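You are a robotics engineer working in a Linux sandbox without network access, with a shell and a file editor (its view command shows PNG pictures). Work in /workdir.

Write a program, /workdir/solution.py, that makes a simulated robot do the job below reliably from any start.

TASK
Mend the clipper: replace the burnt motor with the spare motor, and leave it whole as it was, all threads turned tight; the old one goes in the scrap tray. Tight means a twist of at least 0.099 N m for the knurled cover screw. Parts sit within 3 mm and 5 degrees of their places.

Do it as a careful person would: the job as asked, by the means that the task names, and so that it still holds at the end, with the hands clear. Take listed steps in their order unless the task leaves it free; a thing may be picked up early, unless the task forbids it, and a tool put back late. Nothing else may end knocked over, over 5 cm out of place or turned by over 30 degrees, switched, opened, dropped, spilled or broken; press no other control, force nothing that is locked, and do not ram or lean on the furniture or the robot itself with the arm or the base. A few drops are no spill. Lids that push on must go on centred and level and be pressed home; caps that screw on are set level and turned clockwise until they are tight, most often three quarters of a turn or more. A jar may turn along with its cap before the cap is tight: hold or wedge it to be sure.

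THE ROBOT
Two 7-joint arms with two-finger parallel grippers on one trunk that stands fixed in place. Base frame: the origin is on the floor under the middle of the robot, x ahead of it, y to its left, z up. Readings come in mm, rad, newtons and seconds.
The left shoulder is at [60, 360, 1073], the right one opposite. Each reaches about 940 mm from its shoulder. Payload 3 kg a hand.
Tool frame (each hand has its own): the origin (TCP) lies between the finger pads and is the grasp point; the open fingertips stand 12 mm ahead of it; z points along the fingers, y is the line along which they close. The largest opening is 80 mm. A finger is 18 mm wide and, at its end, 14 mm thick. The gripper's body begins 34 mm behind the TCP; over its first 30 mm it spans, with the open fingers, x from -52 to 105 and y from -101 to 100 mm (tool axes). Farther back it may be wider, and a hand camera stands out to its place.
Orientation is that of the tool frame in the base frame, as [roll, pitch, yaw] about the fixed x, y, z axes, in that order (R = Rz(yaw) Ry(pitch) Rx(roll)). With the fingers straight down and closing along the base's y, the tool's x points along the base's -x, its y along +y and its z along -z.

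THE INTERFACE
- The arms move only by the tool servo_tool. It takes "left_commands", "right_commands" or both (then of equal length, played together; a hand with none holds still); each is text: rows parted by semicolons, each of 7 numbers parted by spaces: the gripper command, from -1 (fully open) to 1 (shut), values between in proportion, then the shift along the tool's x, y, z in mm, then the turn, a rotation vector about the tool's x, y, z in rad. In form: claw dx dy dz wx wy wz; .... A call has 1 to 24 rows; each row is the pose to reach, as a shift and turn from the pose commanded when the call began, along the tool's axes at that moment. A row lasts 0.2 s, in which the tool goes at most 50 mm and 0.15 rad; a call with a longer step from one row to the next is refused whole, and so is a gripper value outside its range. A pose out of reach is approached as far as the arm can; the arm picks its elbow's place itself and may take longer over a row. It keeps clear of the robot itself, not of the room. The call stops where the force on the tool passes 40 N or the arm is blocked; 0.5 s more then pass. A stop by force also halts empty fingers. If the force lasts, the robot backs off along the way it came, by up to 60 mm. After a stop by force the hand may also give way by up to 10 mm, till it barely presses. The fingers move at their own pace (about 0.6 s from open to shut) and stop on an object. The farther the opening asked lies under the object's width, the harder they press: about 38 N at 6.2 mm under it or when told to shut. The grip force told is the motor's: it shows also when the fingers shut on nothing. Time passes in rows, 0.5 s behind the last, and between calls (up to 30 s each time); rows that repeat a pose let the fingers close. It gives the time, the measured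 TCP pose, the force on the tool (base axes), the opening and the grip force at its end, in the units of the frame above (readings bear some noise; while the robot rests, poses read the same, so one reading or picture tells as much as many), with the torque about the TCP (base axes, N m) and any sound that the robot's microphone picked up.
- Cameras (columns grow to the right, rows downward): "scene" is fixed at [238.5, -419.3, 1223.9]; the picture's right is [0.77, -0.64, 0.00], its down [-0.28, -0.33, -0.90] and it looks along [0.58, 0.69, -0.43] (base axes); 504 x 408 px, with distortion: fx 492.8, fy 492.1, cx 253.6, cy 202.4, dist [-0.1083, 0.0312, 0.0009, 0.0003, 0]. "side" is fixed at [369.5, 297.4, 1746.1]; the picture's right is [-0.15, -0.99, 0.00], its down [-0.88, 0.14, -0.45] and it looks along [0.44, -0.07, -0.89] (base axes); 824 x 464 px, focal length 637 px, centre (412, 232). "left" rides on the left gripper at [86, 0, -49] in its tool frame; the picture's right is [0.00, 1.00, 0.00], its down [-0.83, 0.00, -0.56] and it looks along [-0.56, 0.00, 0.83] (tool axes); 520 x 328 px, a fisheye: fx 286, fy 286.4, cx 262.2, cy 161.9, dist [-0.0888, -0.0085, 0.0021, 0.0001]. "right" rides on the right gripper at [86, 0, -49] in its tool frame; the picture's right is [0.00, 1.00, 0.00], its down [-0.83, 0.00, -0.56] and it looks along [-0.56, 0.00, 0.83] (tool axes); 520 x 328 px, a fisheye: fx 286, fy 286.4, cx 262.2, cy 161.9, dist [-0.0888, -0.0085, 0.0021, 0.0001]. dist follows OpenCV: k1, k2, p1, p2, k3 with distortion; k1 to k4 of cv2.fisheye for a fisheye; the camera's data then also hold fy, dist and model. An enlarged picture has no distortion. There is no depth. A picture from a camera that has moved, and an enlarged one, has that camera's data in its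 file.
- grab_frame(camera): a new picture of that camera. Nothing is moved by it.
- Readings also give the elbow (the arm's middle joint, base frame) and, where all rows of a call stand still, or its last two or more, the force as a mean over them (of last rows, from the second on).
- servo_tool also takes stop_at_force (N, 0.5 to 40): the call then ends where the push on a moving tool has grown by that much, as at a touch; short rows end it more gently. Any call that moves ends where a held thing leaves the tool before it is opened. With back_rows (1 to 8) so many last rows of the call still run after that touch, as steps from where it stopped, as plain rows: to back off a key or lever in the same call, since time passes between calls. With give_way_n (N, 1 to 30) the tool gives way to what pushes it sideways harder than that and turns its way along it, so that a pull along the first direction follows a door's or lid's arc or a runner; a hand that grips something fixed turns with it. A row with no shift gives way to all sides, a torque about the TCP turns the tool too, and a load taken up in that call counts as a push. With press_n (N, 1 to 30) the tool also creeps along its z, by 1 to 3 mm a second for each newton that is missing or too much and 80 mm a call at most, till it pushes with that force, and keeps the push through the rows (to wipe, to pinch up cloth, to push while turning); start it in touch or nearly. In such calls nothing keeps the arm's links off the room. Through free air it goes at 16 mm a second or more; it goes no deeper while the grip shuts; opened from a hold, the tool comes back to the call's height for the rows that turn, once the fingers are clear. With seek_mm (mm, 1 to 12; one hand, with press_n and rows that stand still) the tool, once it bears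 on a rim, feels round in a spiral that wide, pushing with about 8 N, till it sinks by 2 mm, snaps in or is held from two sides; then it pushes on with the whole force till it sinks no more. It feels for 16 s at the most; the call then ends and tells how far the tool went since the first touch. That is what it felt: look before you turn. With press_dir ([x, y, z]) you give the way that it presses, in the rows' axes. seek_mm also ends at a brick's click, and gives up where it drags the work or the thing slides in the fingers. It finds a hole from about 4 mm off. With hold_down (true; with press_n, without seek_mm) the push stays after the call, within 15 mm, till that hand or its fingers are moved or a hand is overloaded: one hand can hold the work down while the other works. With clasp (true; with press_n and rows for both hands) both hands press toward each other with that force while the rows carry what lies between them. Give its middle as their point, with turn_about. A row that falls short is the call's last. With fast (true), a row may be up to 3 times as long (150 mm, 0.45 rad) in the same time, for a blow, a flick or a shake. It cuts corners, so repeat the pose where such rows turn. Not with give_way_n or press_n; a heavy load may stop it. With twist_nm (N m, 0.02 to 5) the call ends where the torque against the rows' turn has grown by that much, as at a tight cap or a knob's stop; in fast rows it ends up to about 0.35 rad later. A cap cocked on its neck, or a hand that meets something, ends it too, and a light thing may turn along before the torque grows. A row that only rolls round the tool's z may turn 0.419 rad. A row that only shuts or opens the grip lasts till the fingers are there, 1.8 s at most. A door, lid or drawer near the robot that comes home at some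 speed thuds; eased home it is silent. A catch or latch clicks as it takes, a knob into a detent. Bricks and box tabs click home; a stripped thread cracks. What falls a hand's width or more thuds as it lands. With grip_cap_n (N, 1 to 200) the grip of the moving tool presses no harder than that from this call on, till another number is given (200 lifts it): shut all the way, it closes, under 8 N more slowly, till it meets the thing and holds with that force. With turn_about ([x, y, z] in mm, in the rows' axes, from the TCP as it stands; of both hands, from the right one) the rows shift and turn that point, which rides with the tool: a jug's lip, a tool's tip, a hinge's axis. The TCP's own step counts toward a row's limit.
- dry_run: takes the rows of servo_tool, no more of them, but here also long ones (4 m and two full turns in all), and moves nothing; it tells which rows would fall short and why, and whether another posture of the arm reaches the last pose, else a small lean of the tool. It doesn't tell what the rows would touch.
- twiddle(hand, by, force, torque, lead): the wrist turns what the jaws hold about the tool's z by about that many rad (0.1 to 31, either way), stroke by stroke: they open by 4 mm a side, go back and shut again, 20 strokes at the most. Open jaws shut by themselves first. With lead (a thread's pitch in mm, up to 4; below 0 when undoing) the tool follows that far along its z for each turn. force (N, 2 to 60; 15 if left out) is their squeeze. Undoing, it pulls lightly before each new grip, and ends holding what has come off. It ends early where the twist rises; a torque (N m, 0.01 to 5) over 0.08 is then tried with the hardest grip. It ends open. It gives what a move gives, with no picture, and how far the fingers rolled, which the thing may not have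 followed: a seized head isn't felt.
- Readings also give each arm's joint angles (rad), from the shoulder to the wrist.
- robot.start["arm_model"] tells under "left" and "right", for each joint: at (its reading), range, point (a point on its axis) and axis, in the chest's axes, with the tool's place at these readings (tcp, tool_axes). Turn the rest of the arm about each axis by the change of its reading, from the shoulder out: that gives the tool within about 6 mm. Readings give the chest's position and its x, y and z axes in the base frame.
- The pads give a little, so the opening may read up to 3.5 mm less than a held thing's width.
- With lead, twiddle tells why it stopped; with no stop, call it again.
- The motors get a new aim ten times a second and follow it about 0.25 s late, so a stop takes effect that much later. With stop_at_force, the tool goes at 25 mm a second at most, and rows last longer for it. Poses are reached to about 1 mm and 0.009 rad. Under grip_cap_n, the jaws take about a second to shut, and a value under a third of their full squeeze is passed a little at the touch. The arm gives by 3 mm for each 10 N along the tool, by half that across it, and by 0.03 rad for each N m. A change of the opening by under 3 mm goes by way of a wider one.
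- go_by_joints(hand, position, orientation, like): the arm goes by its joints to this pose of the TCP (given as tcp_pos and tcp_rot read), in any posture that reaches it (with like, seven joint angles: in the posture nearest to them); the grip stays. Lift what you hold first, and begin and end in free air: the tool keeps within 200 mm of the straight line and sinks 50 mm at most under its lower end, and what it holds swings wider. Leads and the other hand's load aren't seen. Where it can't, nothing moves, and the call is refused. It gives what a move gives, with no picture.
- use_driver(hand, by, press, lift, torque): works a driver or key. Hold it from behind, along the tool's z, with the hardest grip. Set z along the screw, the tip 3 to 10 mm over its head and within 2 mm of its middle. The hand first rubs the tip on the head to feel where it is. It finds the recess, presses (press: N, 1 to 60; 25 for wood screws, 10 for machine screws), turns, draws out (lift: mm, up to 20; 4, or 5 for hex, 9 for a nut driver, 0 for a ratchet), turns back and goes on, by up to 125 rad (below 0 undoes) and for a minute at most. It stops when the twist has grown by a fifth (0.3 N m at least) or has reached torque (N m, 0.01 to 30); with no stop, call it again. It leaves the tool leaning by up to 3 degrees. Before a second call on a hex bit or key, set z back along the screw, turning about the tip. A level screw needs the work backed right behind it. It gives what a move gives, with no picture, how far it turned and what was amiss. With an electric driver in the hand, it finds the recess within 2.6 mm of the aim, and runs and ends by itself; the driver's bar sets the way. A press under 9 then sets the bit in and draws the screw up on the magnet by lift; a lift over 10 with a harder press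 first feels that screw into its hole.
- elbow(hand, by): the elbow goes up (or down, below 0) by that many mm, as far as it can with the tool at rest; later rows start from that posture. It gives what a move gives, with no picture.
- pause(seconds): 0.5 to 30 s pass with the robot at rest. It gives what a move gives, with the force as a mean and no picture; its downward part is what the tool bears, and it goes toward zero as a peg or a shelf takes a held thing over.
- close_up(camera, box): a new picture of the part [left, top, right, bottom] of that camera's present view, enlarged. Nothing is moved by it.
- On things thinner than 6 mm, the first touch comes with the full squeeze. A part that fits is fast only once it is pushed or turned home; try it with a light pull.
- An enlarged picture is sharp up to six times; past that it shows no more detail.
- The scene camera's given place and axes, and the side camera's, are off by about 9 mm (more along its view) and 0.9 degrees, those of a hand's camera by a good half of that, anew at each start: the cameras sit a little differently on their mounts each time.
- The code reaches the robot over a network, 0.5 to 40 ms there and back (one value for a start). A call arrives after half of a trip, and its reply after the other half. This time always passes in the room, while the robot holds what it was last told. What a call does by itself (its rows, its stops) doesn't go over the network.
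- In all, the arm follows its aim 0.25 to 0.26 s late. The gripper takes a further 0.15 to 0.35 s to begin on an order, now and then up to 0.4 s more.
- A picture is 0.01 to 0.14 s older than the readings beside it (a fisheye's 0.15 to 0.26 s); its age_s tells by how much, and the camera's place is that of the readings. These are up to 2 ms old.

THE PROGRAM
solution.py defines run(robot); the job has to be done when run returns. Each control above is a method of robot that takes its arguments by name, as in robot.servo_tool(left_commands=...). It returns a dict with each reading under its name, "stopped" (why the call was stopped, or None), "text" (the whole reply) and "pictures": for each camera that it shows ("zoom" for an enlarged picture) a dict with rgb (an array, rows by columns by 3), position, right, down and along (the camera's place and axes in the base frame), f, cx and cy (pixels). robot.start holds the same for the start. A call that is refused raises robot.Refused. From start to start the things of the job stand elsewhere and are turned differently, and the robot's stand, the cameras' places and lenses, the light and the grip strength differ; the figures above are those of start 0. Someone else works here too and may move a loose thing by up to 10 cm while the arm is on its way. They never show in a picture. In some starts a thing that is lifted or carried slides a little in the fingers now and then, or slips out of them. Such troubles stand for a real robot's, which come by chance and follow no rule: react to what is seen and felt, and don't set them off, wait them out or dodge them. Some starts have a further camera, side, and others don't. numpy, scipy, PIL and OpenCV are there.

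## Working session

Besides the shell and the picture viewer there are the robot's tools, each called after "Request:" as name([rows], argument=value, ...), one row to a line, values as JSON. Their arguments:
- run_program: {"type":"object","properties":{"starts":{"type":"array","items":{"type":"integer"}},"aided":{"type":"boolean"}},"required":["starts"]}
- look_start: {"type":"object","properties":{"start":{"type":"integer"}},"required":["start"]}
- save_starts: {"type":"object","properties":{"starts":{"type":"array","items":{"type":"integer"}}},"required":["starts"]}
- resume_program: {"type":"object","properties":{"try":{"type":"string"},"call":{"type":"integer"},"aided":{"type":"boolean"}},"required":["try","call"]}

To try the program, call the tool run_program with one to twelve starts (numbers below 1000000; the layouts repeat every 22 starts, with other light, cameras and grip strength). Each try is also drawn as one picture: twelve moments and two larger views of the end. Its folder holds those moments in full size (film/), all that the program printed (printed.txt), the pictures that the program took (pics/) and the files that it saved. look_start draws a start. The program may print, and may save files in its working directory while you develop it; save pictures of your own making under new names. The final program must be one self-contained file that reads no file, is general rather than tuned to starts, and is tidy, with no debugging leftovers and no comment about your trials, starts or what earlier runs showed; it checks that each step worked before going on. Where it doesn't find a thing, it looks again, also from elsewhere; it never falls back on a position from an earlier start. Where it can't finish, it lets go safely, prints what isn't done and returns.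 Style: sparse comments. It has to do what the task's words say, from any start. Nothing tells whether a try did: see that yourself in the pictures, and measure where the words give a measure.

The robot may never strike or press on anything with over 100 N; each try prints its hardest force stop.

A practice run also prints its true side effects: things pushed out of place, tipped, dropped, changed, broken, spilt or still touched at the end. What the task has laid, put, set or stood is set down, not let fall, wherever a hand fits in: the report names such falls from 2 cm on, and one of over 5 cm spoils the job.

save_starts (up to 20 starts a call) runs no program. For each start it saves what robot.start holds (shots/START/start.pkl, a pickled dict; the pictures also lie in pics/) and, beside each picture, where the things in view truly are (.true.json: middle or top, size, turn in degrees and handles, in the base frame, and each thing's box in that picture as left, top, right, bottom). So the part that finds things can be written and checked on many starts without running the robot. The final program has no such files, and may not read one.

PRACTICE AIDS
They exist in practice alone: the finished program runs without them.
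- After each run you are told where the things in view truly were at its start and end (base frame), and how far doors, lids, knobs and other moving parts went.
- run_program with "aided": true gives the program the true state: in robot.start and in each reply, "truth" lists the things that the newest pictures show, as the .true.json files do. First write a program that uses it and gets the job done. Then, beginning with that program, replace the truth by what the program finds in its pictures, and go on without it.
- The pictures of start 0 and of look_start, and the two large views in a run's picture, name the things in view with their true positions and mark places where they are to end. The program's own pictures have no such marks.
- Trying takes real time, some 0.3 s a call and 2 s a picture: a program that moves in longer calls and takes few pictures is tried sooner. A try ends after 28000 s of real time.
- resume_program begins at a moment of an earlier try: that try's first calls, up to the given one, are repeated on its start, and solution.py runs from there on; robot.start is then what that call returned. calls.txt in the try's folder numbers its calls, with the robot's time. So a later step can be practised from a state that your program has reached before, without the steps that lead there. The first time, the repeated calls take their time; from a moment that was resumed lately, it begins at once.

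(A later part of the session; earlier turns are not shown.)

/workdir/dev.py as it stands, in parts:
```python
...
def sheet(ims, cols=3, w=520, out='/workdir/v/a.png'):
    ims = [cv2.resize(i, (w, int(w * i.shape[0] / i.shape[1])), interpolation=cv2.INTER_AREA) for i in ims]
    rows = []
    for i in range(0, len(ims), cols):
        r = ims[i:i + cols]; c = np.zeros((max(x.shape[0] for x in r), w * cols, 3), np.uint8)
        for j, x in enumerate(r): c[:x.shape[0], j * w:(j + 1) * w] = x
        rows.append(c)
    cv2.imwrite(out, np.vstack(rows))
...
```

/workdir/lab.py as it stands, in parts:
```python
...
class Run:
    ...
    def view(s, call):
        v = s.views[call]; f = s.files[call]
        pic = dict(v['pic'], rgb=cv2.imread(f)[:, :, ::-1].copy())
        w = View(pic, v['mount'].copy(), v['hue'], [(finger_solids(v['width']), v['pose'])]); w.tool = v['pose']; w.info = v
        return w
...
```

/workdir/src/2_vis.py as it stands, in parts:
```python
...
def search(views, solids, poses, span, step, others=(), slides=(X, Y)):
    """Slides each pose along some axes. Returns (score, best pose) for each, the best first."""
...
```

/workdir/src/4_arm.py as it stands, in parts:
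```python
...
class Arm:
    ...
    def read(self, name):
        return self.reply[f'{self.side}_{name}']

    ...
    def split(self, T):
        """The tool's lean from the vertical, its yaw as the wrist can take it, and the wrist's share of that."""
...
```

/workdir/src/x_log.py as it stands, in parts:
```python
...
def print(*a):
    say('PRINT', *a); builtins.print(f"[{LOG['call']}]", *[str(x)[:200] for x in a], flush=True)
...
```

Request:
run_program(starts=[66,67,68,69,70,71,72,73,74,75,82,83], aided=true)

```text
start 66: the program ran to its end; ended at 862 s after 487 calls; force stops 0; side effects: none; picture: runs/033_start66/film.png
truly, at the start (base frame, mm): spare motor middle [762.0, -89.0, 752.0], turned 56.0 degrees; clipper cover middle [790.0, 220.0, 778.0], turned -90.0 degrees; knurled cover screw middle [790.0, 234.0, 790.0], turned -90.0 degrees; scrap tray top [876.0, 8.0, 746.0], turned 38.0 degrees; hair clipper body middle [790.0, 205.0, 768.0], turned -90.0 degrees; scrap tray middle [876.0, 8.0, 753.0], turned 38.0 degrees
truly, at the end (base frame, mm): spare motor middle [790.0, 195.0, 764.0], turned -89.0 degrees; clipper cover middle [790.0, 219.0, 778.0], turned -90.0 degrees; knurled cover screw middle [790.0, 233.0, 790.0], turned -33.0 degrees; burnt motor middle [876.0, 8.0, 756.0], turned -38.0 degrees; scrap tray top [876.0, 8.0, 746.0], turned 38.0 degrees
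[487] The clipper is mended.

start 67: the program ran to its end; ended at 960 s after 506 calls; force stops 0; side effects: none; picture: runs/033_start67/film.png
truly, at the start (base frame, mm): spare motor middle [702.0, -48.0, 752.0], turned -44.0 degrees; clipper cover middle [790.0, 170.0, 778.0], turned -90.0 degrees; knurled cover screw middle [790.0, 184.0, 790.0], turned -90.0 degrees; scrap tray top [750.0, -175.0, 746.0], turned -90.0 degrees; scrap tray middle [750.0, -175.0, 753.0], turned -90.0 degrees; hair clipper body middle [790.0, 155.0, 768.0], turned -90.0 degrees
truly, at the end (base frame, mm): spare motor middle [791.0, 144.0, 764.0], turned -89.0 degrees; drive yoke middle [791.0, 120.0, 766.0], turned -90.0 degrees; clipper cover middle [790.0, 168.0, 778.0], turned -90.0 degrees; motor clamp middle [790.0, 153.0, 770.0], turned -90.0 degrees; knurled cover screw middle [790.0, 182.0, 790.0], turned -36.0 degrees; burnt motor middle [749.0, -176.0, 756.0], turned -105.0 degrees; scrap tray top [750.0, -175.0, 746.0], turned -90.0 degrees
[244] yoke: it slipped from the fingers
[506] The clipper is mended.

start 68: the program ran to its end; ended at 845 s after 502 calls; force stops 0; side effects: none; picture: runs/033_start68/film.png
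truly, at the start (base frame, mm): spare motor middle [754.0, -106.0, 752.0], turned 39.0 degrees; clipper cover middle [690.0, 120.0, 778.0], turned -90.0 degrees; knurled cover screw middle [690.0, 134.0, 790.0], turned -90.0 degrees; scrap tray top [637.0, -168.0, 746.0], turned 33.0 degrees; scrap tray middle [637.0, -168.0, 753.0], turned 33.0 degrees; leaflet middle [821.0, 452.0, 875.0], turned -91.0 degrees; hair clipper body middle [690.0, 105.0, 768.0], turned -90.0 degrees
truly, at the end (base frame, mm): spare motor middle [690.0, 95.0, 764.0], turned -89.0 degrees; drive yoke middle [691.0, 71.0, 766.0], turned -89.0 degrees; clipper cover middle [690.0, 119.0, 778.0], turned -90.0 degrees; motor clamp middle [690.0, 104.0, 770.0], turned -89.0 degrees; knurled cover screw middle [690.0, 133.0, 790.0], turned -10.0 degrees; burnt motor middle [637.0, -168.0, 756.0], turned -87.0 degrees; scrap tray top [637.0, -168.0, 746.0], turned 33.0 degrees; leaflet middle [821.0, 452.0, 875.0], turned -91.0 degrees; scrap tray middle [637.0, -168.0, 753.0], turned 33.0 degrees
[280] spare motor: it slipped from the fingers
[502] The clipper is mended.

start 69: the program ran to its end; ended at 841 s after 448 calls; force stops 0; side effects: none; picture: runs/033_start69/film.png
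truly, at the start (base frame, mm): spare motor middle [770.0, -101.0, 752.0], turned 162.0 degrees; clipper cover middle [740.0, 70.0, 778.0], turned -90.0 degrees; knurled cover screw middle [740.0, 84.0, 790.0], turned -90.0 degrees; scrap tray top [787.0, -212.0, 746.0], turned -173.0 degrees; scrap tray middle [787.0, -212.0, 753.0], turned -173.0 degrees; leaflet middle [884.0, 420.0, 875.0], turned -88.0 degrees; hair clipper body middle [740.0, 55.0, 768.0], turned -90.0 degrees
truly, at the end (base frame, mm): spare motor middle [741.0, 45.0, 764.0], turned -89.0 degrees; clipper cover middle [740.0, 69.0, 778.0], turned -90.0 degrees; knurled cover screw middle [740.0, 83.0, 790.0], turned -39.0 degrees; burnt motor middle [787.0, -212.0, 756.0], turned -128.0 degrees; scrap tray top [787.0, -212.0, 746.0], turned -173.0 degrees
[448] The clipper is mended.

start 70: the program ran to its end; ended at 866 s after 454 calls; force stops 0; side effects: none; picture: runs/033_start70/film.png
truly, at the start (base frame, mm): spare motor middle [782.0, 45.0, 752.0], turned 5.0 degrees; clipper cover middle [690.0, 120.0, 778.0], turned -90.0 degrees; knurled cover screw middle [690.0, 134.0, 790.0], turned -90.0 degrees; scrap tray top [644.0, -102.0, 746.0], turned -26.0 degrees; scrap tray middle [644.0, -102.0, 753.0], turned -26.0 degrees; hair clipper body middle [690.0, 105.0, 768.0], turned -90.0 degrees; leaflet middle [839.0, 401.0, 875.0], turned -89.0 degrees; insulating tape middle [870.0, -420.0, 749.0], turned -90.0 degrees
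truly, at the end (base frame, mm): spare motor middle [691.0, 94.0, 764.0], turned -90.0 degrees; drive yoke middle [691.0, 70.0, 766.0], turned -90.0 degrees; clipper cover middle [690.0, 118.0, 778.0], turned -90.0 degrees; motor clamp middle [690.0, 103.0, 770.0], turned -90.0 degrees; knurled cover screw middle [690.0, 132.0, 790.0], turned 50.0 degrees; burnt motor middle [644.0, -102.0, 756.0], turned -86.0 degrees; scrap tray top [644.0, -102.0, 746.0], turned -26.0 degrees
[243] spare motor: it slipped from the fingers
[272] spare motor: it was not where it had been
[454] The clipper is mended.

start 71: the program ran to its end; ended at 752 s after 421 calls; force stops 0; side effects: none; picture: runs/033_start71/film.png
truly, at the start (base frame, mm): spare motor middle [805.0, 10.0, 752.0], turned 121.0 degrees; clipper cover middle [690.0, 120.0, 778.0], turned -90.0 degrees; knurled cover screw middle [690.0, 134.0, 790.0], turned -90.0 degrees; scrap tray top [602.0, -99.0, 746.0], turned -173.0 degrees; scrap tray middle [602.0, -99.0, 753.0], turned -173.0 degrees; leaflet middle [846.0, 457.0, 875.0], turned -90.0 degrees; hair clipper body middle [690.0, 105.0, 768.0], turned -90.0 degrees
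truly, at the end (base frame, mm): spare motor middle [690.0, 96.0, 764.0], turned -90.0 degrees; clipper cover middle [690.0, 120.0, 778.0], turned -90.0 degrees; knurled cover screw middle [690.0, 134.0, 790.0], turned -36.0 degrees; burnt motor middle [601.0, -99.0, 756.0], turned -83.0 degrees; scrap tray top [602.0, -99.0, 746.0], turned -173.0 degrees
[421] The clipper is mended.

start 72: the program ran to its end; ended at 810 s after 448 calls; force stops 0; side effects: none; picture: runs/033_start72/film.png
truly, at the start (base frame, mm): spare motor middle [836.0, -51.0, 752.0], turned -61.0 degrees; clipper cover middle [790.0, 170.0, 778.0], turned -90.0 degrees; knurled cover screw middle [790.0, 184.0, 790.0], turned -90.0 degrees; scrap tray top [750.0, -175.0, 746.0], turned -90.0 degrees; scrap tray middle [750.0, -175.0, 753.0], turned -90.0 degrees; hair clipper body middle [790.0, 155.0, 768.0], turned -90.0 degrees
truly, at the end (base frame, mm): spare motor middle [791.0, 144.0, 764.0], turned -89.0 degrees; clipper cover middle [790.0, 168.0, 778.0], turned -90.0 degrees; knurled cover screw middle [790.0, 182.0, 790.0], turned -12.0 degrees; burnt motor middle [750.0, -175.0, 756.0], turned -105.0 degrees; scrap tray top [750.0, -175.0, 746.0], turned -90.0 degrees
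[448] The clipper is mended.

start 73: the program ran to its end; ended at 806 s after 448 calls; force stops 0; side effects: none; picture: runs/033_start73/film.png
truly, at the start (base frame, mm): spare motor middle [671.0, 52.0, 752.0], turned 66.0 degrees; clipper cover middle [790.0, 120.0, 778.0], turned -90.0 degrees; knurled cover screw middle [790.0, 134.0, 790.0], turned -90.0 degrees; scrap tray top [750.0, -225.0, 746.0], turned -90.0 degrees; scrap tray middle [750.0, -225.0, 753.0], turned -90.0 degrees; hair clipper body middle [790.0, 105.0, 768.0], turned -90.0 degrees; leaflet middle [908.0, 471.0, 875.0], turned -82.0 degrees
truly, at the end (base frame, mm): spare motor middle [790.0, 94.0, 764.0], turned -90.0 degrees; clipper cover middle [790.0, 118.0, 778.0], turned -89.0 degrees; knurled cover screw middle [790.0, 132.0, 790.0], turned -12.0 degrees; burnt motor middle [749.0, -225.0, 756.0], turned -135.0 degrees; scrap tray top [750.0, -225.0, 746.0], turned -90.0 degrees
[448] The clipper is mended.

start 74: the program ran to its end; ended at 2075 s after 827 calls; force stops 0; side effects: none; picture: runs/033_start74/film.png
truly, at the start (base frame, mm): spare motor middle [847.0, -69.0, 752.0], turned -131.0 degrees; clipper cover middle [790.0, 120.0, 778.0], turned -90.0 degrees; knurled cover screw middle [790.0, 134.0, 790.0], turned -90.0 degrees; scrap tray top [707.0, -67.0, 746.0], turned -85.0 degrees; scrap tray middle [707.0, -67.0, 753.0], turned -85.0 degrees; hair clipper body middle [790.0, 105.0, 768.0], turned -90.0 degrees; leaflet middle [940.0, 344.0, 875.0], turned -91.0 degrees
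truly, at the end (base frame, mm): spare motor middle [791.0, 52.0, 780.0], turned -89.0 degrees; drive yoke middle [792.0, 52.0, 764.0], turned 90.0 degrees; clipper cover middle [696.0, 324.0, 757.0], turned -90.0 degrees; motor clamp middle [695.0, 190.0, 758.0], turned -90.0 degrees; knurled cover screw middle [801.0, 280.0, 758.0], turned 100.0 degrees; burnt motor middle [706.0, -67.0, 756.0], turned -100.0 degrees; scrap tray top [707.0, -67.0, 746.0], turned -85.0 degrees
[544] yoke: it does not go down into its place
[826] fit the spare motor, the yoke and the clamp: the yoke was not found
[827] Not done: fit the spare motor, the yoke and the clamp; put on the cover; set the screw in; tighten the screw; see that the burnt motor is in the scrap tray

start 75: the program ran to its end; ended at 795 s after 427 calls; force stops 0; side effects: none; picture: runs/033_start75/film.png
truly, at the start (base frame, mm): spare motor middle [661.0, 40.0, 752.0], turned -111.0 degrees; clipper cover middle [790.0, 120.0, 778.0], turned -90.0 degrees; knurled cover screw middle [790.0, 134.0, 790.0], turned -90.0 degrees; scrap tray top [750.0, -225.0, 746.0], turned -90.0 degrees; scrap tray middle [750.0, -225.0, 753.0], turned -90.0 degrees; hair clipper body middle [790.0, 105.0, 768.0], turned -90.0 degrees
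truly, at the end (base frame, mm): spare motor middle [790.0, 95.0, 764.0], turned -90.0 degrees; clipper cover middle [790.0, 119.0, 778.0], turned -90.0 degrees; knurled cover screw middle [790.0, 133.0, 790.0], turned -44.0 degrees; burnt motor middle [749.0, -225.0, 756.0], turned -136.0 degrees; scrap tray top [750.0, -225.0, 746.0], turned -90.0 degrees
[427] The clipper is mended.

start 82: the program ran to its end; ended at 756 s after 427 calls; force stops 0; side effects: none; picture: runs/033_start82/film.png
truly, at the start (base frame, mm): spare motor middle [693.0, 62.0, 752.0], turned -6.0 degrees; clipper cover middle [590.0, 120.0, 778.0], turned -90.0 degrees; knurled cover screw middle [590.0, 134.0, 790.0], turned -90.0 degrees; scrap tray top [550.0, -225.0, 746.0], turned -90.0 degrees; scrap tray middle [550.0, -225.0, 753.0], turned -90.0 degrees; leaflet middle [739.0, 420.0, 875.0], turned -90.0 degrees; hair clipper body middle [590.0, 105.0, 768.0], turned -90.0 degrees
truly, at the end (base frame, mm): spare motor middle [590.0, 95.0, 764.0], turned -89.0 degrees; clipper cover middle [590.0, 119.0, 778.0], turned -90.0 degrees; knurled cover screw middle [590.0, 133.0, 790.0], turned 38.0 degrees; burnt motor middle [550.0, -227.0, 756.0], turned -91.0 degrees; scrap tray top [550.0, -225.0, 746.0], turned -90.0 degrees; leaflet middle [739.0, 420.0, 875.0], turned -90.0 degrees; scrap tray middle [550.0, -225.0, 753.0], turned -90.0 degrees; insulating tape middle [770.0, -420.0, 749.0], turned -90.0 degrees
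[427] The clipper is mended.

start 83: the program ran to its end; ended at 642 s after 369 calls; force stops 0; side effects: none; picture: runs/033_start83/film.png
truly, at the start (base frame, mm): spare motor middle [730.0, 33.0, 752.0], turned 174.0 degrees; clipper cover middle [840.0, 220.0, 778.0], turned -90.0 degrees; knurled cover screw middle [840.0, 234.0, 790.0], turned -90.0 degrees; scrap tray top [854.0, -3.0, 746.0], turned -162.0 degrees; hair clipper body middle [840.0, 205.0, 768.0], turned -90.0 degrees
truly, at the end (base frame, mm): spare motor middle [839.0, 194.0, 764.0], turned -90.0 degrees; clipper cover middle [839.0, 218.0, 778.0], turned -90.0 degrees; knurled cover screw middle [842.0, 332.0, 750.0], turned 6.0 degrees; burnt motor middle [841.0, -7.0, 756.0], turned -27.0 degrees; scrap tray top [854.0, -3.0, 746.0], turned -162.0 degrees
[368] screw: it slipped from the fingers
[368] set the screw in: no way to carry the screw was found
[369] Not done: set the screw in; tighten the screw; see that the burnt motor is in the scrap tray
```

```bash
cd /workdir; ./lg 033 74 405 640 200 | grep -v "label" | head -90
```

```text
[406 779] see identify yoke 0.49 at [783.38 53.64 754.29] yaw -0.2 tilt 0.0 true [790.0, 53.0, 763.0] 90.0 tilt 105 pic 406
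[406 779] spots [786.84 52.7 772.29] [759.84 40.7 754.29] [759.84 76.7 754.29] true [790.0, 53.0, 763.0] 90.0 tilt 105 [403, 406]
[413 800] see identify yoke 0.50 at [789.37 90.59 766.29] yaw -90.5 tilt 0.0 true [790.0, 53.0, 763.0] 90.0 tilt 105 pic 413
[413 800] see tumbled yoke 0.86 at [790.33 53.5 763.31] yaw 89.3 tilt 105.2 true [790.0, 53.0, 763.0] 90.0 tilt 105 pic 413
[419 839] see identify yoke 0.45 at [801.56 97.75 754.29] yaw -179.2 tilt 180.0 true [790.0, 53.0, 763.0] 90.0 tilt 105 pic 419
[419 839] spots [759.37 78.59 754.29] [759.37 108.59 754.29] [789.37 117.59 778.29] true [790.0, 53.0, 763.0] 90.0 tilt 105 [416, 419]
[426 857] see identify yoke 0.34 at [763.49 78.36 754.29] yaw -0.3 tilt 0.0 true [790.0, 53.0, 763.0] 90.0 tilt 105 pic 426
[426 857] see tumbled yoke 0.35 at [788.4 90.9 762.6] yaw 89.2 tilt 1.4 true [790.0, 53.0, 763.0] 90.0 tilt 105 pic 426
[426 857] plan clamp 102: left grasp [7.01 0. 23.95] lean 10 yaw -90 goal [695. 190. 742.29] -90 spare 124 hand 18
[426 857] plan clamp 96: left grasp [7.01 0. 23.95] lean 10 yaw -90 goal [695. 40. 742.29] -90 spare 64 hand 27
[426 857] pick left clamp
[430 895] see recheck clamp 0.83 at [790.3 103.82 770.14] yaw -91.0 tilt 0.0 true [790.0, 104.0, 770.0] -91.0 tilt 0 pic 430
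[436 902] holds w 34.2 grip 41.7 at [789.9 96.8 778.5]
[438 904] ! left [789.6 96.2 779.8] w 34.2 | heard pop 
[445 913] load 0.05
[446 914] put clamp mat tcp [694.94 182.98 766.5]
[449 922] ! left [694.8 182.9 766.6] w 34.2 touch 
[453 925] see recheck clamp 0.88 at [695.19 190.39 758.14] yaw -90.4 tilt 0.0 true [695.0, 190.0, 758.0] -90.0 tilt 0 pic 453
[453 925] plan yoke 35: left grasp [0. 0. 22.5] lean 0 yaw -90 goal [789.84 70.7 754.29] -90 spare 11 hand 17
[453 925] pick left yoke
[456 929] see recheck yoke 0.63 at [790.35 93.93 766.29] yaw -92.2 tilt 0.0 true [792.0, 52.0, 763.0] 90.0 tilt 105 pic 456
[460 934] holds w 25.4 grip 42.4 at [790.1 93.6 777.]
[463 938] load 0.61
[464 939] put yoke seat tcp [789.84 70.36 777.]
[467 942] see check_grasp yoke 0.23 at [789.79 70.54 800.49] yaw -90.8 tilt 0.1 true [792.0, 53.0, 763.0] 90.0 tilt 105 pic 467
[475 949] ! left [790.5 71.8 788.1] w 25.6 touch 
[477 950] see check_grasp yoke 0.31 at [790.72 72.24 778.67] yaw -90.6 tilt 0.4 true [792.0, 52.0, 763.0] 89.0 tilt 103 pic 477
[482 955] ! left [789.3 69. 789.] w 25.5 touch 
[484 956] see check_grasp yoke 0.31 at [789.09 69.26 779.84] yaw -90.5 tilt 0.1 true [791.0, 52.0, 763.0] 88.0 tilt 104 pic 484
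[490 961] ! left [789.7 71.3 788.2] w 25.4 touch 
[492 962] see check_grasp yoke 0.29 at [789.78 71.71 779.1] yaw -90.8 tilt 0.2 true [792.0, 51.0, 764.0] 87.0 tilt 94 pic 492
[500 968] ! left [791.2 70.1 788.8] w 25.2 touch 
[502 969] see check_grasp yoke 0.30 at [790.58 71.54 779.09] yaw -90.3 tilt 0.1 true [792.0, 51.0, 765.0] 81.0 tilt 91 pic 502
[511 976] ! left [789.2 70.4 788.6] w 25.6 touch 
[513 977] see check_grasp yoke 0.32 at [789.26 70.89 779.39] yaw -90.3 tilt 0.4 true [792.0, 51.0, 765.0] 78.0 tilt 91 pic 513
[522 985] ! left [789.8 68.1 789.6] w 25.6 touch 
[524 986] see check_grasp yoke 0.30 at [789.33 67.44 780.87] yaw -90.4 tilt 0.4 true [792.0, 51.0, 765.0] 87.0 tilt 92 pic 524
[531 991] ! left [790.7 73. 787.7] w 25.6 touch 
[533 992] see check_grasp yoke 0.31 at [790.69 73.28 778.78] yaw -90.4 tilt 0.2 true [792.0, 52.0, 763.0] 88.0 tilt 104 pic 533
[540 998] ! left [790.2 70.6 788.5] w 25.6 touch 
[542 999] see check_grasp yoke 0.29 at [790.19 71.08 779.4] yaw -90.5 tilt 0.2 true [793.0, 52.0, 763.0] 88.0 tilt 101 pic 542
[544 1001] PRINT yoke: it does not go down into its place
[544 1001] plan yoke 5: left grasp [0.34 0. 22.71] lean 0 yaw -90 goal [789.84 70.7 754.29] -90 spare 11 hand 17
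[544 1001] plan yoke 3: left grasp [0.34 0. 22.71] lean 0 yaw -90 goal [695. 40. 742.29] -90 spare 83 hand 26
[544 1001] put yoke between tcp [695. 39.66 765.]
[547 1006] ! left [695.8 39.6 773.] w 25.8 touch 
[549 1008] see check_grasp yoke 0.32 at [695.88 39.97 764.05] yaw -90.4 tilt 0.4 true [792.0, 53.0, 763.0] 90.0 tilt 105 pic 549
[553 1012] see recheck yoke 0.46 at [697.12 56.81 754.29] yaw -90.7 tilt 0.0 true [792.0, 53.0, 763.0] 90.0 tilt 105 pic 553
[559 1022] see refit_clipper clipper 0.72 at [791.5 117.76 768.48] yaw -90.3 tilt 0.0 true [790.0, 104.0, 768.0] -90.0 tilt 0 pic 556
[559 1022] refit True [790.14 103.09 742.29] -90.3 true [790.0, 104.0, 768.0] -90.0 tilt 0 [556, 559]
[559 1022] plan yoke 6: left grasp [0. 0. 22.5] lean 0 yaw -90 goal [789.93 70.09 754.29] -90 spare 11 hand 17
[559 1022] pick left yoke
[562 1025] see recheck yoke 0.41 at [696.1 55.93 754.29] yaw -92.2 tilt 0.0 true [792.0, 53.0, 763.0] 90.0 tilt 105 pic 562
[568 1032] holds w 25.5 grip 42.4 at [695.8 55.8 765.2]
[569 1033] put yoke seat tcp [789.93 69.95 777.2]
[572 1037] see check_grasp yoke 0.43 at [789.72 69.92 783.09] yaw -90.4 tilt 0.4 true [792.0, 53.0, 763.0] 90.0 tilt 105 pic 572
[572 1037] slid; grasp now [0.05 0.02 35.81] w 25.5
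[574 1040] ! left [790.7 70.5 794.6] w 25.5 touch 
[576 1041] see check_grasp yoke 0.43 at [790.67 70.43 762.48] yaw -90.3 tilt 0.3 true [792.0, 52.0, 764.0] 92.0 tilt 98 pic 576
[576 1041] slid; grasp now [0.09 0.02 44.12] w 25.5
[580 1044] see recheck yoke 0.58 at [790.82 72.32 766.29] yaw -90.0 tilt 0.0 true [792.0, 52.0, 764.0] 90.0 tilt 96 pic 580
[586 1054] see refit_clipper clipper 0.66 at [791.43 117.54 768.48] yaw -90.3 tilt 0.0 true [790.0, 104.0, 768.0] -90.0 tilt 0 pic 583
[586 1054] refit True [790.23 103.07 742.29] -90.3 true [790.0, 104.0, 768.0] -90.0 tilt 0 [583, 586]
[586 1054] see recheck spare motor 0.11 at [789.26 93.39 764.29] yaw -93.0 tilt 0.0 true [791.0, 52.0, 780.0] -89.0 tilt 6 pic 586
[586 1054] hunt spare motor
[592 1065] see identify spare motor 0.23 at [790.48 110.68 755.79] yaw -0.2 tilt 90.0 true [791.0, 52.0, 780.0] -89.0 tilt 6 pic 592
[592 1065] spots [760.44 112.79 755.29] [760.44 82.79 755.29] [787.44 64.79 791.29] true [791.0, 52.0, 780.0] -89.0 tilt 6 [589, 592]
[599 1087] see identify spare motor 0.22 at [768.29 94.29 755.79] yaw 89.0 tilt 90.0 true [791.0, 52.0, 780.0] -89.0 tilt 6 pic 599
[599 1087] see tumbled spare motor 0.28 at [767.2 92.22 748.01] yaw 86.9 tilt 85.9 true [791.0, 52.0, 780.0] -89.0 tilt 6 pic 599
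[608 1130] see identify spare motor 0.26 at [816.44 55.36 755.79] yaw 86.1 tilt 90.0 true [791.0, 52.0, 780.0] -89.0 tilt 6 pic 608
[608 1130] spots [807.62 27.65 779.29] [819.62 75.65 755.29] [828.62 45.65 749.29] true [791.0, 52.0, 780.0] -89.0 tilt 6 [605, 608]
[615 1153] see identify spare motor 0.35 at [808.73 28.29 752.29] yaw 90.2 tilt 0.0 true [791.0, 52.0, 780.0] -89.0 tilt 6 pic 615
[615 1153] see tumbled spare motor 0.69 at [791.28 51.8 779.] yaw -90.9 tilt 48.2 true [791.0, 52.0, 780.0] -89.0 tilt 6 pic 615
[615 1153] plan yoke 16: left grasp [0. 0. 22.5] lean 0 yaw -30 goal [785. 355. 742.29] -30 spare 69 hand 20
[615 1153] pick left yoke
[619 1191] see recheck yoke 0.33 at [789.38 69.58 766.29] yaw -90.7 tilt 0.0 true [792.0, 52.0, 764.0] 90.0 tilt 96 pic 619
[619 1191] hunt yoke
[625 1200] see identify yoke 0.40 at [790.15 70.15 754.29] yaw 90.1 tilt 0.0 true [792.0, 52.0, 764.0] 90.0 tilt 96 pic 625
[625 1200] spots [784.92 54.3 793.29] [802.92 66.3 772.29] [790.92 84.3 793.29] true [792.0, 52.0, 764.0] 90.0 tilt 96 [622, 625]
[632 1221] see identify yoke 0.35 at [789.55 50.37 754.29] yaw 155.3 tilt 180.0 true [792.0, 52.0, 764.0] 90.0 tilt 96 pic 632
[632 1221] see tumbled yoke 0.57 at [790.15 67.28 781.57] yaw -15.8 tilt 70.3 true [792.0, 52.0, 764.0] 90.0 tilt 96 pic 632
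```

```bash
cd /workdir; ./lg 033 83 340 640 200 | grep -v "label" | head -30; echo; ./lg 033 67 215 262 200 | head -30
```

```text
[343 597] ! left [840.6 218.4 780.3] w 44.9 touch 
[344 599] ! left [840.5 219. 780.] w 44.9 touch 
[348 602] see recheck cover 0.52 at [839.47 218.24 777.81] yaw -90.1 tilt 0.0 true [839.0, 218.0, 778.0] -90.0 tilt 0 pic 348
[348 602] plan screw 6: left grasp [0. 0. 24.5] lean 10 yaw -45 goal [839.62 233.06 784.49] -105 spare 36 hand 31
[348 602] pick left screw
[351 608] see recheck screw 0.92 at [849.77 379.58 758.89] yaw -90.7 tilt 0.0 true [850.0, 379.0, 758.0] 40.0 tilt 0 pic 351
[356 614] holds w 14.1 grip 50.4 at [850.2 380. 772.3]
[357 616] put screw seat tcp [839.67 233.01 808.59]
[358 618] ! left [839.6 244.9 836.] w 0.1 the held thing left the tool; the commanded pose is now the measured one 
[359 620] hunt screw
[368 632] see identify screw 0.76 at [841.89 332.3 750.04] yaw -83.4 tilt 90.0 true [842.0, 332.0, 750.0] 6.0 tilt 90 pic 368
[368 632] PRINT screw: it slipped from the fingers
[368 632] plan screw none
[368 632] plan screw none
[368 632] PRINT set the screw in: no way to carry the screw was found
[369 642] PRINT Not done: set the screw in; tighten the screw; see that the burnt motor is in the scrap tray
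[369 642] end

[218 386] see identify yoke 0.13 at [775. -237.74 754.06] yaw 89.7 tilt 0.0 true [789.0, 120.0, 766.0] -89.0 tilt 0 pic 218
[218 386] spots [821.14 -274.41 781.06] true [789.0, 120.0, 766.0] -89.0 tilt 0 [215, 218]
[225 407] see identify yoke 0.13 at [825. -295.48 755.06] yaw 89.7 tilt 90.0 true [789.0, 120.0, 766.0] -89.0 tilt 0 pic 225
[225 407] see tumbled yoke 0.18 at [794.53 -288.09 754.75] yaw -89.8 tilt 94.7 true [789.0, 120.0, 766.0] -89.0 tilt 0 pic 225
[231 447] see identify yoke 0.15 at [765.4 -233.85 755.06] yaw -87.7 tilt 90.0 true [789.0, 120.0, 766.0] -89.0 tilt 0 pic 231
[231 447] spots [813.41 -274.84 781.06] true [789.0, 120.0, 766.0] -89.0 tilt 0 [228, 231]
[238 467] see identify yoke 0.14 at [815.37 -295.08 754.06] yaw 89.4 tilt 180.0 true [789.0, 120.0, 766.0] -89.0 tilt 0 pic 238
[238 467] see tumbled yoke 0.17 at [802.34 -289.61 749.93] yaw -90.4 tilt 52.2 true [789.0, 120.0, 766.0] -89.0 tilt 0 pic 238
[244 507] see identify yoke 0.92 at [789.44 120.38 766.06] yaw -89.1 tilt 0.0 true [789.0, 120.0, 766.0] -89.0 tilt 0 pic 244
[244 507] PRINT yoke: it slipped from the fingers
[244 507] plan yoke 12: left grasp [0. 0. 22.5] lean 0 yaw -30 goal [770. 400. 742.06] -30 spare 83 hand 15
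[244 507] pick left yoke
[247 518] see recheck yoke 0.80 at [789.52 120.78 766.06] yaw -89.2 tilt 0.0 true [789.0, 120.0, 766.0] -89.0 tilt 0 pic 247
[254 526] holds w 25.5 grip 37.4 at [789.8 120.7 776.4]
[257 530] load 0.01
[258 531] put yoke mat tcp [770.07 399.96 764.4]
[261 540] ! left [770.7 400. 764.6] w 25.5 touch 
```

```bash
cd /workdir; ./lg 033 74 335 406 200 | grep -v "label" | head -40; echo;  ./lg 033 67 185 215 200 | head -30; echo; ./lg 033 68 225 290 200 | head -24; echo; ./lg 033 70 222 275 200 | head -24
```

```text
[339 602] see refit_clipper clipper 0.67 at [791.35 117.95 768.48] yaw -90.3 tilt 0.0 true [791.0, 104.0, 768.0] -90.0 tilt 0 pic 336
[339 602] refit True [790.7 103.14 742.29] -90.3 true [791.0, 104.0, 768.0] -90.0 tilt 0 [336, 339]
[339 602] see recheck spare motor 0.64 at [790.62 94.57 764.29] yaw -90.3 tilt 0.0 true [791.0, 94.0, 764.0] -90.0 tilt 0 pic 339
[339 602] see recheck yoke 0.56 at [790.63 70.19 766.29] yaw -91.0 tilt 0.0 true [791.0, 70.0, 766.0] -90.0 tilt 0 pic 339
[339 602] plan clamp 24: left grasp [0. 0. 33.2] lean 0 yaw -0 goal [790.7 103.14 754.29] -90 spare 23 hand 35
[339 602] pick left clamp
[342 609] see recheck clamp 0.75 at [787.31 355.63 758.14] yaw -91.1 tilt 0.0 true [787.0, 355.0, 758.0] -92.0 tilt 0 pic 342
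[353 619] holds w 13.2 grip 41.7 at [786.8 355.5 774.7]
[354 620] put clamp seat tcp [790.19 103.15 786.7]
[357 626] see check_grasp clamp 0.63 at [790.91 102.63 799.25] yaw -90.7 tilt 0.2 true [791.0, 103.0, 799.0] -91.0 tilt 0 pic 357
[360 630] ! left [789.9 104. 786.7] w 13.1 touch | heard snap 
[361 632] ! left [789.9 103.9 786.7] w 13.1 touch 
[365 636] see recheck clamp 0.78 at [789.4 103.65 770.14] yaw -91.2 tilt 0.0 true [790.0, 104.0, 770.0] -91.0 tilt 0 pic 365
[371 644] see refit_clipper clipper 0.69 at [791.31 118.42 768.48] yaw -90.3 tilt 0.0 true [790.0, 104.0, 768.0] -90.0 tilt 0 pic 368
[371 644] refit True [790.13 103.7 742.29] -90.5 true [790.0, 104.0, 768.0] -90.0 tilt 0 [368, 371]
[371 644] see recheck spare motor 0.55 at [790.31 95.41 764.29] yaw -90.5 tilt 0.0 true [790.0, 95.0, 764.0] -90.0 tilt 0 pic 371
[371 644] see recheck yoke 0.16 at [790.29 70.18 766.29] yaw -91.9 tilt 0.0 true [790.0, 53.0, 763.0] 90.0 tilt 105 pic 371
[371 644] hunt yoke
[377 654] see identify yoke 0.59 at [783.63 90.44 766.29] yaw -89.9 tilt 0.0 true [790.0, 53.0, 763.0] 90.0 tilt 105 pic 377
[377 654] spots [789.94 52.74 772.29] [759.94 40.74 754.29] [759.94 76.74 754.29] true [790.0, 53.0, 763.0] 90.0 tilt 105 [374, 377]
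[384 676] see identify yoke 0.44 at [783.43 52.54 755.29] yaw 0.1 tilt 90.0 true [790.0, 53.0, 763.0] 90.0 tilt 105 pic 384
[384 676] see tumbled yoke 0.85 at [790.48 53.55 763.19] yaw 88.8 tilt 105.3 true [790.0, 53.0, 763.0] 90.0 tilt 105 pic 384
[390 716] see identify yoke 0.46 at [801.99 51.56 755.29] yaw -1.9 tilt 90.0 true [790.0, 53.0, 763.0] 90.0 tilt 105 pic 390
[390 716] spots [789.43 52.54 773.29] [768.43 22.54 773.29] [798.43 22.54 773.29] true [790.0, 53.0, 763.0] 90.0 tilt 105 [387, 390]
[397 736] see identify yoke 0.43 at [790.36 46.41 754.29] yaw 89.9 tilt 0.0 true [790.0, 53.0, 763.0] 90.0 tilt 105 pic 397
[397 736] see tumbled yoke 0.86 at [790.35 53.4 763.33] yaw 89.7 tilt 105.1 true [790.0, 53.0, 763.0] 90.0 tilt 105 pic 397
[406 779] see identify yoke 0.49 at [783.38 53.64 754.29] yaw -0.2 tilt 0.0 true [790.0, 53.0, 763.0] 90.0 tilt 105 pic 406
[406 779] spots [786.84 52.7 772.29] [759.84 40.7 754.29] [759.84 76.7 754.29] true [790.0, 53.0, 763.0] 90.0 tilt 105 [403, 406]

[188 342] load 0.08
[189 343] put clamp mat tcp [695. 234.81 766.6]
[192 350] ! left [694.8 234.9 766.4] w 34.0 touch 
[196 354] see recheck clamp 0.89 at [694.77 235.33 757.91] yaw -90.3 tilt 0.0 true [695.0, 235.0, 758.0] -90.0 tilt 0 pic 196
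[196 354] plan yoke 12: left grasp [0. 0. 22.5] lean 0 yaw -30 goal [770. 400. 742.06] -30 spare 83 hand 15
[196 354] pick left yoke
[199 359] see recheck yoke 0.80 at [789.46 120.34 766.06] yaw -89.9 tilt 0.0 true [789.0, 120.0, 766.0] -90.0 tilt 0 pic 199
[204 365] holds w 25.2 grip 38.3 at [788.9 119.5 776.4]
[207 369] load 0.03
[209 372] hunt yoke

[226 399] see recheck scrap tray 0.61 at [637.06 -167.59 753.06] yaw 33.7 tilt 0.0 true [637.0, -168.0, 753.0] 33.0 tilt 0 pic 226
[228 402] ! left [636.3 -159.2 767.6] w 25.3 touch 
[232 406] see recheck burnt motor 0.77 at [637.11 -167.41 756.06] yaw -86.1 tilt 0.0 true [637.0, -168.0, 756.0] -87.0 tilt 0 pic 232
[238 416] see refit_clipper clipper 0.72 at [690.81 120.13 768.25] yaw -89.5 tilt 0.0 true [690.0, 106.0, 768.0] -90.0 tilt 0 pic 235
[238 416] refit True [690.28 105.56 742.06] -89.7 true [690.0, 106.0, 768.0] -90.0 tilt 0 [235, 238]
[238 416] plan spare motor none
[238 416] plan spare motor 16: right grasp [0. 0. 15.] lean 0 yaw 90 goal [589.95 4. 742.06] -90 spare 148 hand 22
[238 416] pick right spare motor
[243 438] see recheck spare motor 0.78 at [754.51 -106.13 752.06] yaw 38.9 tilt 0.0 true [754.0, -106.0, 752.0] 39.0 tilt 0 pic 243
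[250 446] holds w 25.6 grip 39.6 at [747.5 -112.2 757.3]
[251 447] put spare motor between tcp [589.95 4.26 757.3]
[255 456] ! right [588.8 4.8 756.5] w 25.6 touch 
[259 460] see recheck spare motor 0.73 at [589.1 -4.93 752.06] yaw -89.6 tilt 0.0 true [589.0, -5.0, 752.0] -90.0 tilt 0 pic 259
[259 460] plan spare motor 9: left grasp [0. 0. 19.] lean 0 yaw -90 goal [690.28 105.56 756.06] -90 spare 115 hand 23
[259 460] pick left spare motor
[263 470] see recheck spare motor 0.77 at [589.23 -4.66 752.06] yaw -89.4 tilt 0.0 true [589.0, -5.0, 752.0] -90.0 tilt 0 pic 263
[268 476] holds w 25.4 grip 40.4 at [588.4 3.8 760.5]
[269 477] put spare motor seat tcp [690.28 105.02 774.5]
[270 480] ! left [684.7 98.1 822.6] w 0.0 the held thing left the tool; the commanded pose is now the measured one 
[271 482] hunt spare motor
[280 495] see identify spare motor 0.81 at [619.74 28.57 752.06] yaw -89.1 tilt 0.0 true [620.0, 28.0, 752.0] -90.0 tilt 0 pic 280
[280 495] label kept tilt 0 true [620.0, 28.0, 752.0] -90.0 tilt 0
[280 495] PRINT spare motor: it slipped from the fingers
[280 495] plan spare motor 9: left grasp [0. 0. 19.] lean 0 yaw -90 goal [690.28 105.56 756.06] -90 spare 115 hand 23

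[224 402] see refit_clipper clipper 0.77 at [690.4 117.55 768.16] yaw -89.9 tilt 0.0 true [690.0, 104.0, 768.0] -90.0 tilt 0 pic 221
[224 402] refit True [689.51 102.94 741.97] -90.0 true [690.0, 104.0, 768.0] -90.0 tilt 0 [221, 224]
[224 402] plan spare motor 12: left grasp [0. 0. 19.] lean 0 yaw -90 goal [689.51 102.94 755.97] -90 spare 115 hand 23
[224 402] pick left spare motor
[227 414] see recheck spare motor 0.83 at [782.14 44.81 751.97] yaw 4.6 tilt 0.0 true [782.0, 45.0, 752.0] 5.0 tilt 0 pic 227
[231 420] holds w 25.7 grip 51.2 at [773.9 43.9 760.6]
[232 421] put spare motor seat tcp [689.51 102.23 774.6]
[233 423] ! left [757.2 55. 820.4] w 0.1 the held thing left the tool; the commanded pose is now the measured one 
[234 424] hunt spare motor
[243 436] see identify spare motor 0.81 at [807.27 -36.6 751.97] yaw 17.8 tilt 0.0 true [807.0, -36.0, 752.0] 18.0 tilt 0 pic 243
[243 436] label kept tilt 0 true [807.0, -36.0, 752.0] 18.0 tilt 0
[243 436] PRINT spare motor: it slipped from the fingers
[243 436] plan spare motor 46: left grasp [0. 0. 22.] lean 30 yaw 90 goal [689.51 102.94 755.97] -90 spare 140 hand 11
[243 436] plan spare motor 26: right grasp [0. 0. 17.] lean 10 yaw 90 goal [575. 34. 741.97] -90 spare 122 hand 20
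[243 436] pick right spare motor
[248 465] see recheck spare motor 0.09 at [785.52 -42.93 751.97] yaw 17.0 tilt 0.0 true [735.0, -48.0, 752.0] 18.0 tilt 0 pic 248
[248 465] hunt spare motor
[256 483] see identify spare motor 0.10 at [785.86 -45.52 751.97] yaw 10.3 tilt 0.0 true [735.0, -48.0, 752.0] 18.0 tilt 0 pic 256
[256 483] label FLIPPED tilt 180 true [735.0, -48.0, 752.0] 18.0 tilt 0
[256 483] spots [777.27 -51.6 748.97] true [735.0, -48.0, 752.0] 18.0 tilt 0 [253, 256]
[263 506] see identify spare motor 0.10 at [781.08 -35.13 751.97] yaw -166.0 tilt 0.0 true [735.0, -48.0, 752.0] 18.0 tilt 0 pic 263
[263 506] see tumbled spare motor 0.16 at [756.35 -48.45 729.96] yaw 79.3 tilt 81.4 true [735.0, -48.0, 752.0] 18.0 tilt 0 pic 263
[263 506] label FLIPPED tilt 180 true [735.0, -48.0, 752.0] 18.0 tilt 0
[272 549] see identify spare motor 0.74 at [735.08 -48.12 751.97] yaw 17.8 tilt 0.0 true [735.0, -48.0, 752.0] 18.0 tilt 0 pic 272
```

```bash
cd /workdir; for r in 032_start33 032_start52 033_start74; do echo $r; grep -n "plan clamp\|put clamp" runs/$r/log.txt | cut -c1-170 | tail -5; done; echo; grep -l "33.2\]" runs/03*/log.txt; python3 - <<'E'
import glob, re, collections
tot = collections.Counter(); slips = collections.Counter(); n = 0; ns = 0
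for f in sorted(glob.glob('/workdir/runs/029*/log.txt') + glob.glob('/workdir/runs/03*/log.txt')):
    L = open(f).read().split('\n'); part = None; drop = False; out = []; n += 1
    for l in L:
        m = re.search(r'\] pick \w+ (.*)', l)
        if m: part = m[1]; drop = False
        if '] unscrew' in l: part = 'screw'
        if ' holds w' in l: tot[part] += 1; held = True; t0 = l[:12]
        if 'DROP' in l: drop = True
        m = re.search(r'\] hunt (.*)', l)
        if 'slipped from' in l and not drop: slips[part] += 1; out.append(part + t0)
        if 'slid; grasp' in l: out.append('(slid ' + part + ')')
    ns += any('(' != o[0] for o in out)
    if out: print(f[14:-8], out)
print(n, ns, tot, slips)
E
cat > /tmp/t36.py <<'E'
from lab import *
R = Run(33, 74)
sheet([np.clip(255*(R.view(c).rgb[:, :, ::-1]/255.)**0.7,0,255).astype(np.uint8) for c in (357, 365, 371)], 3, 340)
E
./py /tmp/t36.py
```

```text
032_start33
47:[ 165  312] plan clamp 9: left grasp [ 0.   0.  24.5] lean 0 yaw -90 goal [590.   220.   741.77] -90 spare 243 hand 30 (1.3s)
53:[ 183  336] put clamp mat tcp [590.   220.25 766.4 ]
159:[ 412  877] plan clamp 2: left grasp [ 0.   0.  24.5] lean 0 yaw -90 goal [689.75 104.08 753.77] -90 spare 116 hand 26 (0.0s)
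168:[ 435  910] plan clamp 25: left grasp [ 0.   0.  33.2] lean 0 yaw -0 goal [689.75 104.08 753.77] -90 spare 117 hand 35 (0.2s)
172:[ 449  935] put clamp seat tcp [689.13 104.08 787.5 ]
032_start52
45:[ 190  345] plan clamp 30: left grasp [ 0.   0.  33.2] lean 0 yaw -0 goal [785.  355.  742.1] -90 spare 71 hand 40 (1.7s)
53:[ 215  375] put clamp mat tcp [784.84 355.   775.3 ]
150:[ 442  907] plan clamp 24: left grasp [ 0.   0.  33.2] lean 0 yaw -0 goal [790.16 102.66 754.1 ] -90 spare 23 hand 35 (0.3s)
159:[ 469  944] plan clamp 24: left grasp [ 0.   0.  33.2] lean 0 yaw -0 goal [790.16 102.66 754.1 ] -90 spare 23 hand 35 (0.3s)
163:[ 483  970] put clamp seat tcp [789.88 102.66 787.3 ]
033_start74
106:[ 339  602] plan clamp 24: left grasp [ 0.   0.  33.2] lean 0 yaw -0 goal [790.7  103.14 754.29] -90 spare 23 hand 35 (0.3s)
110:[ 354  620] put clamp seat tcp [790.19 103.15 786.7 ]
136:[ 426  857] plan clamp 102: left grasp [ 7.01  0.   23.95] lean 10 yaw -90 goal [695.   190.   742.29] -90 spare 124 hand 18 (2.8s)
137:[ 426  857] plan clamp 96: left grasp [ 7.01  0.   23.95] lean 10 yaw -90 goal [695.    40.   742.29] -90 spare 64 hand 27 (2.6s)
143:[ 446  914] put clamp mat tcp [694.94 182.98 766.5 ]

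runs/030_start10/log.txt
runs/031_start30/log.txt
runs/032_start33/log.txt
runs/032_start52/log.txt
runs/033_start74/log.txt
029_start0 ['(slid cover)']
029_start1 ['(slid screw)']
029_start10 ['(slid cover)']
029_start19 ['(slid burnt motor)', 'spare motor[ 264  543] ']
029_start4 ['spare motor[ 237  421] ']
029_start6 ['(slid screw)', '(slid burnt motor)', '(slid burnt motor)', '(slid burnt motor)', '(slid burnt motor)', '(slid burnt motor)', '(slid burnt motor)', '(slid spare motor)', '(slid spare motor)', '(slid spare motor)']
029_start7 ['(slid yoke)', '(slid yoke)']
029_start8 ['(slid cover)']
029_start9 ['(slid cover)', '(slid burnt motor)', '(slid burnt motor)']
030_start1 ['burnt motor[ 411  940] ']
030_start11 ['spare motor[ 466 1024] ']
030_start14 ['spare motor[ 355  714] ', 'spare motor[ 396  797] ']
030_start18 ['burnt motor[ 257  491] ']
030_start9 ['burnt motor[ 218  392] ', 'burnt motor[ 312  584] ', 'burnt motor[ 334  624] ']
031_start24 ['(slid spare motor)']
031_start26 ['(slid screw)']
032_start25 ['(slid yoke)', '(slid spare motor)']
032_start33 ['(slid cover)']
032_start38 ['burnt motor[ 371  838] ']
032_start39 ['burnt motor[ 296  688] ', 'burnt motor[ 326  779] ']
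032_start41 ['(slid screw)']
032_start53 ['(slid yoke)']
032_start56 ['burnt motor[ 309  688] ']
033_start67 ['(slid screw)', 'yoke[ 204  365] ']
033_start68 ['spare motor[ 268  476] ', '(slid yoke)']
033_start70 ['spare motor[ 231  420] ']
033_start73 ['(slid cover)']
033_start74 ['(slid yoke)', '(slid yoke)']
033_start83 ['(slid spare motor)', 'screw[ 356  614] ']
60 14 Counter({'spare motor': 175, 'burnt motor': 120, 'clamp': 103, 'cover': 100, 'yoke': 99, 'screw': 97}) Counter({'burnt motor': 9, 'spare motor': 7, 'yoke': 1, 'screw': 1})
```

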